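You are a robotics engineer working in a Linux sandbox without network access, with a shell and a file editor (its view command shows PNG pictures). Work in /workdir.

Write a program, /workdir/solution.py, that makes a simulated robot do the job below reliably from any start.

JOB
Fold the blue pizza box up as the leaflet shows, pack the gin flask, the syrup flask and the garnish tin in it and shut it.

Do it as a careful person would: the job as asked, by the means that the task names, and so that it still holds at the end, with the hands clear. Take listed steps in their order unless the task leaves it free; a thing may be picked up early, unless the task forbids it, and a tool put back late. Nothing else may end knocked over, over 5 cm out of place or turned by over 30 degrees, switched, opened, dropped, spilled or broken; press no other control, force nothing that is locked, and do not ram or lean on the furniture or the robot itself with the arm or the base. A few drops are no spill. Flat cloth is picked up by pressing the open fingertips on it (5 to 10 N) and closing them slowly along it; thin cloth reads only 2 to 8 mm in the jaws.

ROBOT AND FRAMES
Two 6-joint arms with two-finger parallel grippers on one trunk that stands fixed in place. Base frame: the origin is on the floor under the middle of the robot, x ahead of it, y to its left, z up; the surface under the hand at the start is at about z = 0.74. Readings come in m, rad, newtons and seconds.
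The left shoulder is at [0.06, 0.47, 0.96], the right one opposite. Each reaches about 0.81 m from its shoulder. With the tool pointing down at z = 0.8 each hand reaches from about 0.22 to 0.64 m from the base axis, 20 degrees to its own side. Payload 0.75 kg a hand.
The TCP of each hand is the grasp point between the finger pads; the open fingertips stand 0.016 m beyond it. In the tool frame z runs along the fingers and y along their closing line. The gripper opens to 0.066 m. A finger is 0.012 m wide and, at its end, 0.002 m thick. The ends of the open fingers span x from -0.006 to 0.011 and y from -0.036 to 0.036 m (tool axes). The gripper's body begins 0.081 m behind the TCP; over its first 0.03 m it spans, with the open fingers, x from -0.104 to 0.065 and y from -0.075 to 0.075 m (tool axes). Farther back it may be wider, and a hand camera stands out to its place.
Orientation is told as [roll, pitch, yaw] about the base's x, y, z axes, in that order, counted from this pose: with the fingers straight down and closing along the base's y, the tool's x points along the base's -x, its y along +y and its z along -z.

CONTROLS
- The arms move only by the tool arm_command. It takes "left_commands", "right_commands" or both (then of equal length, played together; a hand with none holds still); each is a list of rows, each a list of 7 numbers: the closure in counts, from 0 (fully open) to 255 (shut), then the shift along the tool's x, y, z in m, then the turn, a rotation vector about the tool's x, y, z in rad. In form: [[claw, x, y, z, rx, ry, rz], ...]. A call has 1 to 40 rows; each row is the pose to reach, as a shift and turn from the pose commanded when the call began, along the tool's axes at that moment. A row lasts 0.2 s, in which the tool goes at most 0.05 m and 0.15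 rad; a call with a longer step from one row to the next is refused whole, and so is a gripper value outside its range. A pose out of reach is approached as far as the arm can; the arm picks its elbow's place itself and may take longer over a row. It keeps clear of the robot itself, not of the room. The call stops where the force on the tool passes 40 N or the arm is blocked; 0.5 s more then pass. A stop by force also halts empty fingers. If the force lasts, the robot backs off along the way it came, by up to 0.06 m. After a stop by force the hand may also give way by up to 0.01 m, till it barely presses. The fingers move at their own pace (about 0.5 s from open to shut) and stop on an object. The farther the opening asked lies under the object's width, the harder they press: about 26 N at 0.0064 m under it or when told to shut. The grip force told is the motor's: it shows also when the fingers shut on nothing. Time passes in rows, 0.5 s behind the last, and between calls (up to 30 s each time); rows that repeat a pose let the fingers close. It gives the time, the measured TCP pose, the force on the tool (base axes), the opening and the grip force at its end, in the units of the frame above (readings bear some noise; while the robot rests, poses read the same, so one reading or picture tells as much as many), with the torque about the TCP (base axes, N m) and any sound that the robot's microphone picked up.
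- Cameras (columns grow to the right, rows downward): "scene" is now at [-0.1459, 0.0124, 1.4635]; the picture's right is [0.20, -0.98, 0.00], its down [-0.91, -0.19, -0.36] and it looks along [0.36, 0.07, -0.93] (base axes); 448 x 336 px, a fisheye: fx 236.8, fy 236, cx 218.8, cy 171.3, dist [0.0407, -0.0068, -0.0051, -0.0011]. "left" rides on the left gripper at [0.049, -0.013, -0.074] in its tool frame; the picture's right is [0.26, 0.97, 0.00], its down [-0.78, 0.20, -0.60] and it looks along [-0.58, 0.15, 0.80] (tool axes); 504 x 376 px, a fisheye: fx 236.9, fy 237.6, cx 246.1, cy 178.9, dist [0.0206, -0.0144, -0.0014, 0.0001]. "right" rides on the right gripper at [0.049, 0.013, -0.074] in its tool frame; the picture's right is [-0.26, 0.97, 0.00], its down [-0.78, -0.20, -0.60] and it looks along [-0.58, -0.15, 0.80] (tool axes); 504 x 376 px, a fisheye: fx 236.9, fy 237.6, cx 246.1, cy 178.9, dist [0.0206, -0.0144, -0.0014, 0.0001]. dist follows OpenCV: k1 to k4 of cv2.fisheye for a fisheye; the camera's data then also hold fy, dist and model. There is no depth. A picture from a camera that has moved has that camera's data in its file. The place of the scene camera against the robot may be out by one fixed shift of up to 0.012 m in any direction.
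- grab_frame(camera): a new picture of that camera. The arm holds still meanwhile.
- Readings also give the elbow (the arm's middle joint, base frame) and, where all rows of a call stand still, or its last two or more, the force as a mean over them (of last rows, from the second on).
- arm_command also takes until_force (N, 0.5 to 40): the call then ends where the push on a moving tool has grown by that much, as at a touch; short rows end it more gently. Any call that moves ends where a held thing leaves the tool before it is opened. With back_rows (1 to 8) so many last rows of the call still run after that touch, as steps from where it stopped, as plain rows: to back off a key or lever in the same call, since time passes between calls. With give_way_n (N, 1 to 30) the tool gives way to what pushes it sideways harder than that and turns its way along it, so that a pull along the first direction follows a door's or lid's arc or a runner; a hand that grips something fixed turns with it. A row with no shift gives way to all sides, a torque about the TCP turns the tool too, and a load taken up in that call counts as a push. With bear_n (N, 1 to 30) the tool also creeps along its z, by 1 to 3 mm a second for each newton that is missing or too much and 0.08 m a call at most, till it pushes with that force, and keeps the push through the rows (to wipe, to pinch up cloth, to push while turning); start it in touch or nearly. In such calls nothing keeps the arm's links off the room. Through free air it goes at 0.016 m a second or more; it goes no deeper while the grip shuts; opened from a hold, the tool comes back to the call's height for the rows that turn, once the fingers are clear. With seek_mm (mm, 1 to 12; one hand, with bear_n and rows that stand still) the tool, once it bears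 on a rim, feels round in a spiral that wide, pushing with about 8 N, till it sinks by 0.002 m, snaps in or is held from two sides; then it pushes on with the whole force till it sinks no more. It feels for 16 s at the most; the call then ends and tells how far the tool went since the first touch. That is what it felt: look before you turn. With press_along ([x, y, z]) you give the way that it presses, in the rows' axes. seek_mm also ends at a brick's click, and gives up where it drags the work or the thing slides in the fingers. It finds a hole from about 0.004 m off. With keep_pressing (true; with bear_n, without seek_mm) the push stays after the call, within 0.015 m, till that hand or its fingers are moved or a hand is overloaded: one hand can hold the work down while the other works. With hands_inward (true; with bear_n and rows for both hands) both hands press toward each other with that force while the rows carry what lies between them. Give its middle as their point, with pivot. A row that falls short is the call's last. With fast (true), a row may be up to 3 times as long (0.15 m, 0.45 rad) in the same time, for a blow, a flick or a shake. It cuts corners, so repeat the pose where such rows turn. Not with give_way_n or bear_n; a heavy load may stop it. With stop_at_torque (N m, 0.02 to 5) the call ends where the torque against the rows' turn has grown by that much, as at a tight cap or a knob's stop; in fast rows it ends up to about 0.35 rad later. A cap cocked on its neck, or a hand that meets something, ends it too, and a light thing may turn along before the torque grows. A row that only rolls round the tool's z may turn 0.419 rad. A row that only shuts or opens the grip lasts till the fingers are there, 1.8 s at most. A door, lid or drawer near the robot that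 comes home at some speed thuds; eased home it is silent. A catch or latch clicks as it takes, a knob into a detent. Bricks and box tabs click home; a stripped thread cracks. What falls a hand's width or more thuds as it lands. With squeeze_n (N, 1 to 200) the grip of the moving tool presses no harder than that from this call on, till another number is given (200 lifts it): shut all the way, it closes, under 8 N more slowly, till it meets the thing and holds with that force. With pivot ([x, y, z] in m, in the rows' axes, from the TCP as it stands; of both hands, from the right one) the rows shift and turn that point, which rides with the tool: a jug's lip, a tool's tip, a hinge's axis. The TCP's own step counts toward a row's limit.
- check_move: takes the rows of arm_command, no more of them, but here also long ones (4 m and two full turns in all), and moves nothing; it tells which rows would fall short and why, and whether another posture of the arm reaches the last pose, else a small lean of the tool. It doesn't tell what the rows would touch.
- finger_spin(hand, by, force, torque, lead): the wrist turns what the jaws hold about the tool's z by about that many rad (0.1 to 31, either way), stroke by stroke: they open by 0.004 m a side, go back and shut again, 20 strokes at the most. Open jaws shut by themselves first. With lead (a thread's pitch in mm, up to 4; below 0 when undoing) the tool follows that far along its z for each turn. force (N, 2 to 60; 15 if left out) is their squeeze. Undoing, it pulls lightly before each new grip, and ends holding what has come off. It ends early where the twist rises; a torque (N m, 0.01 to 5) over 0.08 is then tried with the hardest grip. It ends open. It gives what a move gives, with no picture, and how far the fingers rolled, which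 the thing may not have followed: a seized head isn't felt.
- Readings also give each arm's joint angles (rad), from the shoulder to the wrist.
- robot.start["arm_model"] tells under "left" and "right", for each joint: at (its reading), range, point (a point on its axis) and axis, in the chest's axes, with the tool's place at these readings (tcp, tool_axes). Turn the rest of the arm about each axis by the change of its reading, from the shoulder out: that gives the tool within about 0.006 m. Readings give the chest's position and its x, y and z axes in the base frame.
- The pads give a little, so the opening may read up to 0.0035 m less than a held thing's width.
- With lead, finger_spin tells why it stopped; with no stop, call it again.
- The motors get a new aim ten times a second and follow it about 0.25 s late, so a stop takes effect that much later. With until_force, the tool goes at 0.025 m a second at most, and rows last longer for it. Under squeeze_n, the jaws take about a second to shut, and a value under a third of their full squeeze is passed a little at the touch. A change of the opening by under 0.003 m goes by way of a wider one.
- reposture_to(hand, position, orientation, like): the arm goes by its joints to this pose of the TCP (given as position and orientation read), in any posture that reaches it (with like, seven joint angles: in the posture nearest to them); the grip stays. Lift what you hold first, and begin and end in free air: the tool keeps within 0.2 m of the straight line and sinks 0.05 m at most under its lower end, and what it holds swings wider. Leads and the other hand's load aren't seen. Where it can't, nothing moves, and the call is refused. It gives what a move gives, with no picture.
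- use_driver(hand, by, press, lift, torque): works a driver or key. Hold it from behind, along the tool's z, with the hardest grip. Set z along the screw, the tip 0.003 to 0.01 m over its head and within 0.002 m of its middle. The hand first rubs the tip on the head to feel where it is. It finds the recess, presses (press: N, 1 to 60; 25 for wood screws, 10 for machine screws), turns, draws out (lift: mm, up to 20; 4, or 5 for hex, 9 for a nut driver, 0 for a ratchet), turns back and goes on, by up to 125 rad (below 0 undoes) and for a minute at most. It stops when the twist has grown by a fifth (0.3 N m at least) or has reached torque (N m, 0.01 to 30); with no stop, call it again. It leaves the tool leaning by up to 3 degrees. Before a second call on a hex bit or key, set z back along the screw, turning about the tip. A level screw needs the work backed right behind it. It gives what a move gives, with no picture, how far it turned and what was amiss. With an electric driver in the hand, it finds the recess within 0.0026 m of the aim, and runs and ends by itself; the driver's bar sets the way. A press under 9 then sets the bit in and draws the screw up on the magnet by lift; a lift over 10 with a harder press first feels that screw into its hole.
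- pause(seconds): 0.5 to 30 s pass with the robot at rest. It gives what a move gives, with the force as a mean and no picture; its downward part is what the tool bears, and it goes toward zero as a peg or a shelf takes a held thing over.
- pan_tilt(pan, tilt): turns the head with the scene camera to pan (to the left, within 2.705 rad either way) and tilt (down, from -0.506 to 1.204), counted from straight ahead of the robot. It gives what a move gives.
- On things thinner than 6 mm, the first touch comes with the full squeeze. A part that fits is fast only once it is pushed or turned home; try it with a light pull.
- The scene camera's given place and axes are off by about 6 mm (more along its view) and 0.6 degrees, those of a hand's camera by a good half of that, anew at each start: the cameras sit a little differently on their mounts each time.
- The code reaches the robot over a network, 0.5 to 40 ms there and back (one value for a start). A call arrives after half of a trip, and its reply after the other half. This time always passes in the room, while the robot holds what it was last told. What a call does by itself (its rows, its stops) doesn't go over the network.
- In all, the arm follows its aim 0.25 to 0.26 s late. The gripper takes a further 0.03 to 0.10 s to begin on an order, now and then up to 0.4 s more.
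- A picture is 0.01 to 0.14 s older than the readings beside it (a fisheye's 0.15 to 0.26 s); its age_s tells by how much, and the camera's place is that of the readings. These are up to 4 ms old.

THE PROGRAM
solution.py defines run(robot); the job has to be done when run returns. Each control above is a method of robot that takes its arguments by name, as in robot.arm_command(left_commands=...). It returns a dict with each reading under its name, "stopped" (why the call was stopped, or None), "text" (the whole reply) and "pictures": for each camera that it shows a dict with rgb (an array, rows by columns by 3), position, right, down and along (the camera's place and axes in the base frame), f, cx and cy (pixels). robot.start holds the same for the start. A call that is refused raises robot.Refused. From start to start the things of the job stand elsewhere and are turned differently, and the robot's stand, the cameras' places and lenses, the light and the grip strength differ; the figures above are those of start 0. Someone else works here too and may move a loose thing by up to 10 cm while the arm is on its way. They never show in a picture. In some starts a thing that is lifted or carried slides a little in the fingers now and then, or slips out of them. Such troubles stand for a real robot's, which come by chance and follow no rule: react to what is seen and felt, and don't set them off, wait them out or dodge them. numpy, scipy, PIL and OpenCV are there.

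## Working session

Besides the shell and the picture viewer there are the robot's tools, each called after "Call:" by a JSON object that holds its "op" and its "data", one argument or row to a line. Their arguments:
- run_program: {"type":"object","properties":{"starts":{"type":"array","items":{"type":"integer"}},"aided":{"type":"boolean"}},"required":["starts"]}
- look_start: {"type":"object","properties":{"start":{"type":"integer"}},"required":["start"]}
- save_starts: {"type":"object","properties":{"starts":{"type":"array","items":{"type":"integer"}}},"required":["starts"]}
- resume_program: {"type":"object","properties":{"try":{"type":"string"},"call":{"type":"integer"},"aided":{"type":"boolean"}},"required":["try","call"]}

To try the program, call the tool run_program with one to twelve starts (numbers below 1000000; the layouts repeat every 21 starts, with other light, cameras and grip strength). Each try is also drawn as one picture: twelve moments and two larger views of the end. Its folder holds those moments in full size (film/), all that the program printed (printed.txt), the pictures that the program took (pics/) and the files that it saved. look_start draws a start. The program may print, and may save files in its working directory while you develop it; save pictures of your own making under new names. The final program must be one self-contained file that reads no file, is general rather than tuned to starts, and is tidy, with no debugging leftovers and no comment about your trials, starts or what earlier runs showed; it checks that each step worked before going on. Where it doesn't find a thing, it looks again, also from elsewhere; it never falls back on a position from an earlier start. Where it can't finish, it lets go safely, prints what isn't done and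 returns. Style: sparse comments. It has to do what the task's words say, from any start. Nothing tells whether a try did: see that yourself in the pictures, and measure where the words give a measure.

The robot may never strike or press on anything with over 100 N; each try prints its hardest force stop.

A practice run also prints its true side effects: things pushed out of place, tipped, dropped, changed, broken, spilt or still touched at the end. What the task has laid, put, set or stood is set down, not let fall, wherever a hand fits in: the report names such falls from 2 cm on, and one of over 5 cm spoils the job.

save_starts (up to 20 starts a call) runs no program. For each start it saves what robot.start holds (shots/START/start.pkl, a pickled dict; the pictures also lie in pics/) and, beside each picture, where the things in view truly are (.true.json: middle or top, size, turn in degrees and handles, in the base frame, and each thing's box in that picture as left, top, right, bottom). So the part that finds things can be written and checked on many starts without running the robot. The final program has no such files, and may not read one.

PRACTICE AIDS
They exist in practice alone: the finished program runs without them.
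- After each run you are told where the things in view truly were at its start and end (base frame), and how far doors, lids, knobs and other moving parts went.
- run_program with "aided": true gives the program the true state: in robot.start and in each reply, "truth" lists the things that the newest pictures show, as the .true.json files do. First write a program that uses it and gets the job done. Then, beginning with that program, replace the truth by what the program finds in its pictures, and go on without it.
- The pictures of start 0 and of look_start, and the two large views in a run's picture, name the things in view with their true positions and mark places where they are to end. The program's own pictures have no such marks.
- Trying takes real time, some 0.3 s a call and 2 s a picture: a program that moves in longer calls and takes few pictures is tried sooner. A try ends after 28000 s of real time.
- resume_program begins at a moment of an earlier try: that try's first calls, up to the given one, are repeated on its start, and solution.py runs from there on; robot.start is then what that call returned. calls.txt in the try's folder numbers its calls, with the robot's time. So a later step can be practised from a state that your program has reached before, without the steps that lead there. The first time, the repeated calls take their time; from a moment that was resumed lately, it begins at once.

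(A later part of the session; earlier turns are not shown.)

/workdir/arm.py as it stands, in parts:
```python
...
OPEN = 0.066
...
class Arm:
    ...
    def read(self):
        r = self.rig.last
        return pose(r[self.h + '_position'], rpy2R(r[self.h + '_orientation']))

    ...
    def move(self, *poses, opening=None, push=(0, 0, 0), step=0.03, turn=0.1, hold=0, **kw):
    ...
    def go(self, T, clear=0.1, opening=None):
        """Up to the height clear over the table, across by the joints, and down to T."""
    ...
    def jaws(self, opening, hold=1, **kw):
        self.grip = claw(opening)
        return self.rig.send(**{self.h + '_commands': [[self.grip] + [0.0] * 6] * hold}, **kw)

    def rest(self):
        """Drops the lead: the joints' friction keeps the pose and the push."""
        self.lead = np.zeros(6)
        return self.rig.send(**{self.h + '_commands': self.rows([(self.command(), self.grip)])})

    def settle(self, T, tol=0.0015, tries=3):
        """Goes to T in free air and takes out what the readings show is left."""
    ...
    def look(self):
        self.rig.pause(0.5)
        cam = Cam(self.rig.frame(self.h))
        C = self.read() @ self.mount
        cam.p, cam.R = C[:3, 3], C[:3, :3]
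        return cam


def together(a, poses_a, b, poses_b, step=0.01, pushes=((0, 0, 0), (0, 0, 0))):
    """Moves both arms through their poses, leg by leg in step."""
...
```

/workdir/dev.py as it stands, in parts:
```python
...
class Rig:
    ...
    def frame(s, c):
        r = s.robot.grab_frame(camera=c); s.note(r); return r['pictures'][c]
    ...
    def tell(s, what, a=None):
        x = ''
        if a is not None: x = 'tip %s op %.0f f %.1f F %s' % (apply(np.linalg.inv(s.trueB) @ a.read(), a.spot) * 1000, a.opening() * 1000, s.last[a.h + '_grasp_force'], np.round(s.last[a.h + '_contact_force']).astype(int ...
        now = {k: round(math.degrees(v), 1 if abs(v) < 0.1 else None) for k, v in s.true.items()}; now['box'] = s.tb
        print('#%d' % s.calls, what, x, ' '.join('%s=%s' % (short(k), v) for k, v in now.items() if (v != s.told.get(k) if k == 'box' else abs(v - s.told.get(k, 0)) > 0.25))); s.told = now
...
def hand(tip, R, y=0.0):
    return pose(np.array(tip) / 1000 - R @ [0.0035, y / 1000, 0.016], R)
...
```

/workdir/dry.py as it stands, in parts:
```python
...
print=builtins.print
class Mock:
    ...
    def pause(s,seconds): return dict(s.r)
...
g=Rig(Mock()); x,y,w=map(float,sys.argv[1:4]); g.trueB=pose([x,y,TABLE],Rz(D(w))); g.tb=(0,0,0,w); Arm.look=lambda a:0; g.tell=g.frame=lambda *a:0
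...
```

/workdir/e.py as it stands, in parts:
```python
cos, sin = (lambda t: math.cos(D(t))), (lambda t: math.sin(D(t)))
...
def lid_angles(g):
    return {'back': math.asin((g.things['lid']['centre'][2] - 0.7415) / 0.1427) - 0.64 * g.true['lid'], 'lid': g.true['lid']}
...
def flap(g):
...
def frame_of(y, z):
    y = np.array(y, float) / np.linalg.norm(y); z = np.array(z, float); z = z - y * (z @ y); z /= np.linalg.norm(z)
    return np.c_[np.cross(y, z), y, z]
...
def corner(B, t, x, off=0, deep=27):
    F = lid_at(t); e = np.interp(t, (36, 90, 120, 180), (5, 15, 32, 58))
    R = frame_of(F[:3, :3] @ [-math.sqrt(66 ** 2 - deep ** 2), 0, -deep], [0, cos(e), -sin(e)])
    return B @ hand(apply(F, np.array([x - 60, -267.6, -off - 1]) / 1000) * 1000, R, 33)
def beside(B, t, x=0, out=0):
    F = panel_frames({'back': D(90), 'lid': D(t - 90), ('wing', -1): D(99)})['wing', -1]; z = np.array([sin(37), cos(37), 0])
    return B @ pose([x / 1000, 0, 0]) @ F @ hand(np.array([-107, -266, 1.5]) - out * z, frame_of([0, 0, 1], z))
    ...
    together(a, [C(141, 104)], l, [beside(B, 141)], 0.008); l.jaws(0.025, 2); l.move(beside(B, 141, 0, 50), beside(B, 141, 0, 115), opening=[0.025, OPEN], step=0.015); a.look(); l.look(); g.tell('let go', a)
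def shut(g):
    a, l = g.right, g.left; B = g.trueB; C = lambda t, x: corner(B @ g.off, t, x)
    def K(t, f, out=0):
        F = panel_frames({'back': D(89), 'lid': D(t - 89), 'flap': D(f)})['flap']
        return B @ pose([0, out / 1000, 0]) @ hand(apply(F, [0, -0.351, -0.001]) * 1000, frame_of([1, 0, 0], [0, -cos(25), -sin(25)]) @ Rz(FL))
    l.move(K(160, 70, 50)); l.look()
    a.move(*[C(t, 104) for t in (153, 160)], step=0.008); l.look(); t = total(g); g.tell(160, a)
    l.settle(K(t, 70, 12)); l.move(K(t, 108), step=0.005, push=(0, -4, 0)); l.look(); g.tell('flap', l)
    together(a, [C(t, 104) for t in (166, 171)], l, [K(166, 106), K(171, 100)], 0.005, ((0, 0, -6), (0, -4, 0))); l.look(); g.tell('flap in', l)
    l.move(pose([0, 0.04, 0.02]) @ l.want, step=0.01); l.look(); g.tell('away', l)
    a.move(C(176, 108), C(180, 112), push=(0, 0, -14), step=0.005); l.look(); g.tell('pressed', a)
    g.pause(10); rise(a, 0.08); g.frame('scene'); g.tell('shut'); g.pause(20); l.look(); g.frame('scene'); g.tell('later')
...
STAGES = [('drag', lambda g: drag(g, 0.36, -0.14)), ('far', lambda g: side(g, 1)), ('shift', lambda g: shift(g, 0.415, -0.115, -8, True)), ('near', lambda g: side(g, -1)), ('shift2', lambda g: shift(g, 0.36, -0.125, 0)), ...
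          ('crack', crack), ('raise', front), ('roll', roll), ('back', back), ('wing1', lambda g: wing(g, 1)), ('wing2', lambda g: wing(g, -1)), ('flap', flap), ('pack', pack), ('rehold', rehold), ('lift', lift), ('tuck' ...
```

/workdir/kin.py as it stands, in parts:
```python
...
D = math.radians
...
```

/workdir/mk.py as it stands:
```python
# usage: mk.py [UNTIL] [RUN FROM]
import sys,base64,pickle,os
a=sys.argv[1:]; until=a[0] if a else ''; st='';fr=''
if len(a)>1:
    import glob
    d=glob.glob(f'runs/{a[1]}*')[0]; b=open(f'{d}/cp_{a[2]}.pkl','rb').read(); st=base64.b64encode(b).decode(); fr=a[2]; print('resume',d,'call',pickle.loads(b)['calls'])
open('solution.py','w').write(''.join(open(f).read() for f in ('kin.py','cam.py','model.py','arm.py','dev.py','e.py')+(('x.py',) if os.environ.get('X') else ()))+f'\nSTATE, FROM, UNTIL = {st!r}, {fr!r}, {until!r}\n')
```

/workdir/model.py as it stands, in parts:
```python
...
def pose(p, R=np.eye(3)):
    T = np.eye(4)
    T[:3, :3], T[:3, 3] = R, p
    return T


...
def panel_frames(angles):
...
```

View /workdir/v/a.png

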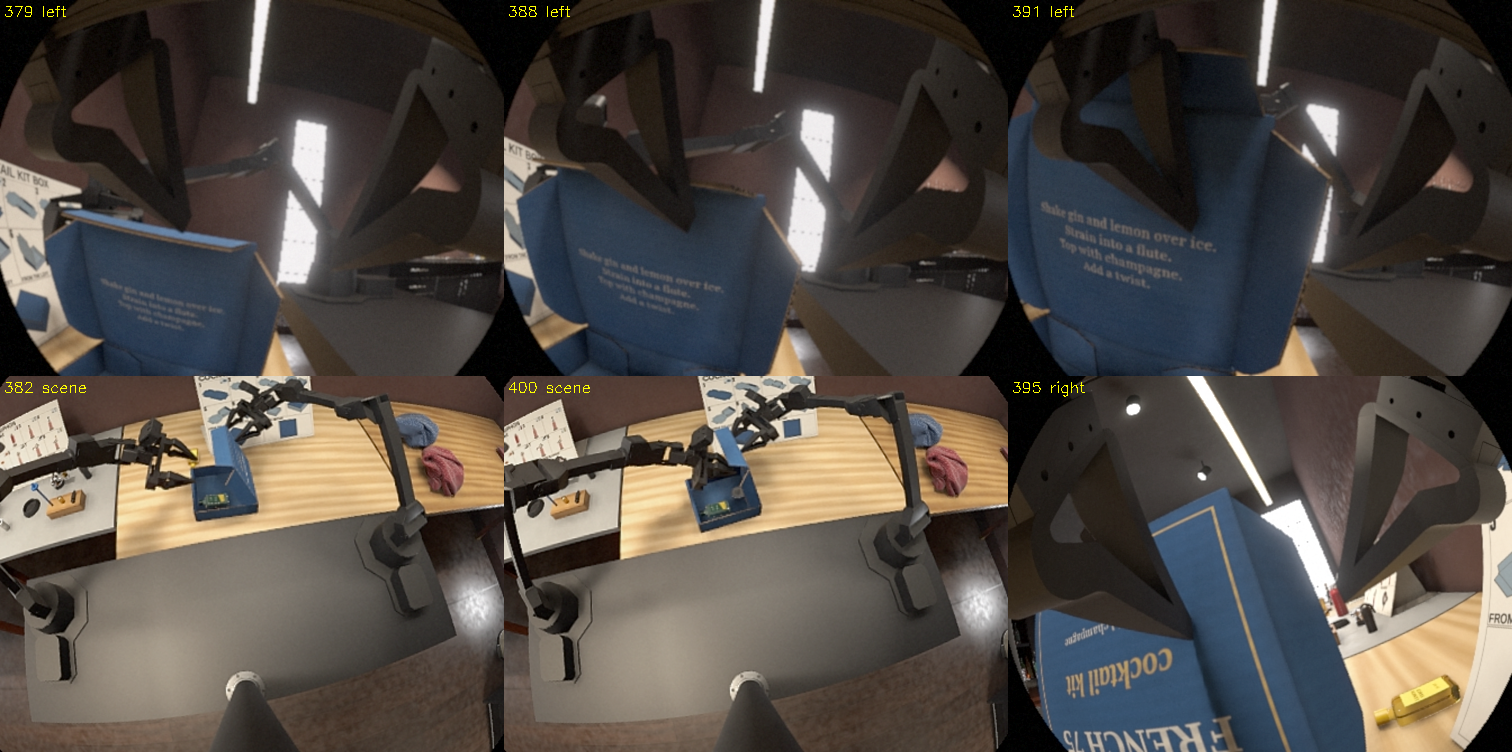

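```bash
cd /workdir
python3 - <<'EOF'
s=open('e.py').read()
i=s.index("def beside(B, t, x=0, out=0):"); j=s.index("def shut(g)")
s=s[:i]+'''def beside(B, t, x=0, out=0, w=0.0):
    F = panel_frames({'back': D(90), 'lid': D(t - 90), ('wing', -1): D(100)})['wing', -1]; al = 168 - t
    z0, n = np.array([sin(al), cos(al), 0]), np.array([0, 0, 1])
    return B @ pose([x / 1000, out / 1000, 0]) @ F @ hand([-97, -255, 0], frame_of(cos(32) * n - sin(32) * z0, cos(32) * z0 + sin(32) * n), w / 2 + 3)
def total(g):
    g.frame('scene'); return math.degrees(g.true['lid']) + 90
def lift(g):
    a, l = g.right, g.left; B = g.trueB; a.spot = np.array([0.0035, 0.033, 0.016]); l.spot = np.array([0.0035, 0, 0.016])
    t0 = math.degrees(sum(lid_angles(g).values())); print('t0', t0)
    S = lambda y, z: B @ hand([25, y, z], frame_of([1, 0, 0], [0, -cos(40), -sin(40)]))
    l.go(S(150, 80), opening=OPEN, clear=0.11); l.settle(S(125, 50)); l.look(); l.move(S(108, 36), S(99, 36), step=0.005); l.rest(); g.tell('stopper', l)
    a.go(pose([0, -0.1, 0.01]) @ corner(B, t0, 116, 15), opening=OPEN, clear=0.24); a.look(); a.move(corner(B, t0, 116, 15), step=0.015); g.tell('under', a)
    for T in ((t0 + 5, 55, 70, 85), (100, 110, 120, 128)):
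        a.move(*[corner(B, t, 116) for t in T], step=0.015); g.frame('scene'); g.tell(T[-1], a)
    g.pause(5); l.move(S(115, 38), S(140, 90), step=0.01); g.frame('scene'); g.tell('free')
    l.move(beside(B, 124, -45, 70)); l.look(); a.look(); g.frame('scene'); g.tell('ready', a)
def tuck(g):
    a, l = g.right, g.left; B = g.trueB; t0 = total(g)
    off = (np.linalg.inv(B) @ a.want)[:3, 3] - corner(np.eye(4), t0, 116)[:3, 3]; print('off', off * 1000)
    g.off = off = pose(off * [0, 1, 1]); l.spot = np.array([0.0035, 0.015, 0])
    C = lambda t, x: corner(B @ off, t, x)
    l.settle(beside(B, t0, -42)); l.look(); l.move(beside(B, t0, -42), opening=0.002, hold=3); g.tell('beside', l)
    def F(t, side, down): return B[:3, :3] @ ([side, 0, 0] + down * np.array([0, cos(t), -sin(t)]))
    l.move(beside(B, t0, -20), step=0.005, push=F(t0, 1.5, 0)); a.look(); g.frame('scene'); g.tell('touch', l)
    together(a, [C(t0, 104)], l, [beside(B, t0, -16)], 0.004, (F(t0, -2, 1), F(t0, 2, 0))); a.look(); g.frame('scene'); g.tell('both', l); g.tell('', a)
    together(a, [C(t0, 78)], l, [beside(B, t0, 3)], 0.004, (F(t0, -8, 1), F(t0, 8, 0))); a.look(); l.look(); g.frame('scene'); g.tell('squeezed', l); g.tell('', a)
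    for T in ((128, 132), (137, 143)):
        together(a, [C(t, 78) for t in T], l, [beside(B, t, 3) for t in T], 0.005, (F(T[0], -8, 1), F(T[0], 8, 0))); a.look(); g.frame('scene'); g.tell(T[-1], l)
    together(a, [C(143, 98)], l, [beside(B, 143, -25)], 0.008); l.move(beside(B, 143, -25, 120), step=0.02); a.look(); l.jaws(OPEN, 3); l.look(); g.tell('let go', a)
'''+s[j:]
s=s.replace("('rehold', rehold), ","").replace("C(t, 104) for t in (153, 160)","C(t, 98) for t in (153, 160)").replace("[C(t, 104) for t in (166, 171)]","[C(t, 98) for t in (166, 171)]").replace("C(176, 108), C(180, 112)","C(176, 104), C(180, 108)")
s=s.replace("(5, 15, 32, 58))","(5, 15, 32, 50))")
open('e.py','w').write(s)
EOF
SET="g.true['lid']=D(0)
def total(g): return 124 if 'x' not in g.things and not g.things.update(x=1) else 160" python3 dry.py 0.385 -0.05 0 back lift tuck shut | tail -11; cp runs/063_start12/cp_rehold.pkl runs/063_start12/cp_lift.pkl; python3 mk.py end 063 lift
```

```text
t0 34.000000000000014
lift the left hand cannot reach [0.24 0.01 0.88] [30, 851, 425] ["raise Failed('the %s hand cannot reach %s' % (self.h, np.round(poses[-1][:3, 3],"]

   left 0.437 [ 0.53  0.53  1.73  1.34  0.67 -2.17] [ 0.64  0.72  1.87  1.47  0.74 -2.07]
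   right 0.557 [-0.28  0.78  1.01  1.06  1.43 -2.86] [ 0.45  0.91  1.62  1.27  1.75 -1.6 ]
off [ 0.06  6.47 -5.45]
tuck the left hand cannot reach [ 0.25 -0.07  0.88] [30, 857, 469, 425] ['self.move(T, step=0.02)', "raise Failed('the %s hand cannot reach %s' % (self.h, np.round(poses[-1][:3, 3],"]

shut ok 
   left 0.410 [ 0.52  0.55  1.85  1.75  0.84 -2.54] [ 0.65  0.71  2.    1.87  0.92 -2.43]
   right 0.562 [ 0.56  0.92  0.96  0.88  1.16 -1.38] [ 0.58  1.06  1.02  1.    1.25 -1.12]
resume runs/063_start12 call 360
```

```bash
cd /workdir && ls && wc -l *.py
```

```text
an1.py
an2.py
an3.py
an4.py
an5.py
an6.py
an7.py
arm.py
ba.py
bot0.py
cam.py
crop.py
dev.py
dry.py
e.py
e030.py
e_main.py
fit5.pkl
fit9.pkl
geo0.py
geo1.py
geo2.py
geo3.py
half.txt
kin.py
lib0.py
mk.py
mk.sh
model.py
o.sh
ortho.py
ortho2.py
ov.py
pics
pv.py
runs
sheet.py
shots
solution.py
start0
sv.py
t.py
tips.py
tips2.pkl
tips2.py
tips3.py
tips4.py
tips5.py
v
x.py
    16 an1.py
    13 an2.py
    21 an3.py
    26 an4.py
    20 an5.py
    16 an6.py
    14 an7.py
   170 arm.py
    30 ba.py
    50 bot0.py
    43 cam.py
    14 crop.py
    70 dev.py
    34 dry.py
   311 e.py
    42 e030.py
    91 e_main.py
    19 geo0.py
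    13 geo1.py
    45 geo2.py
    10 geo3.py
    86 kin.py
    30 lib0.py
     7 mk.py
   200 model.py
    13 ortho.py
    13 ortho2.py
    18 ov.py
    12 pv.py
    14 sheet.py
   882 solution.py
    14 sv.py
     6 t.py
    52 tips.py
    39 tips2.py
    23 tips3.py
    25 tips4.py
    11 tips5.py
    20 x.py
  2533 total
```

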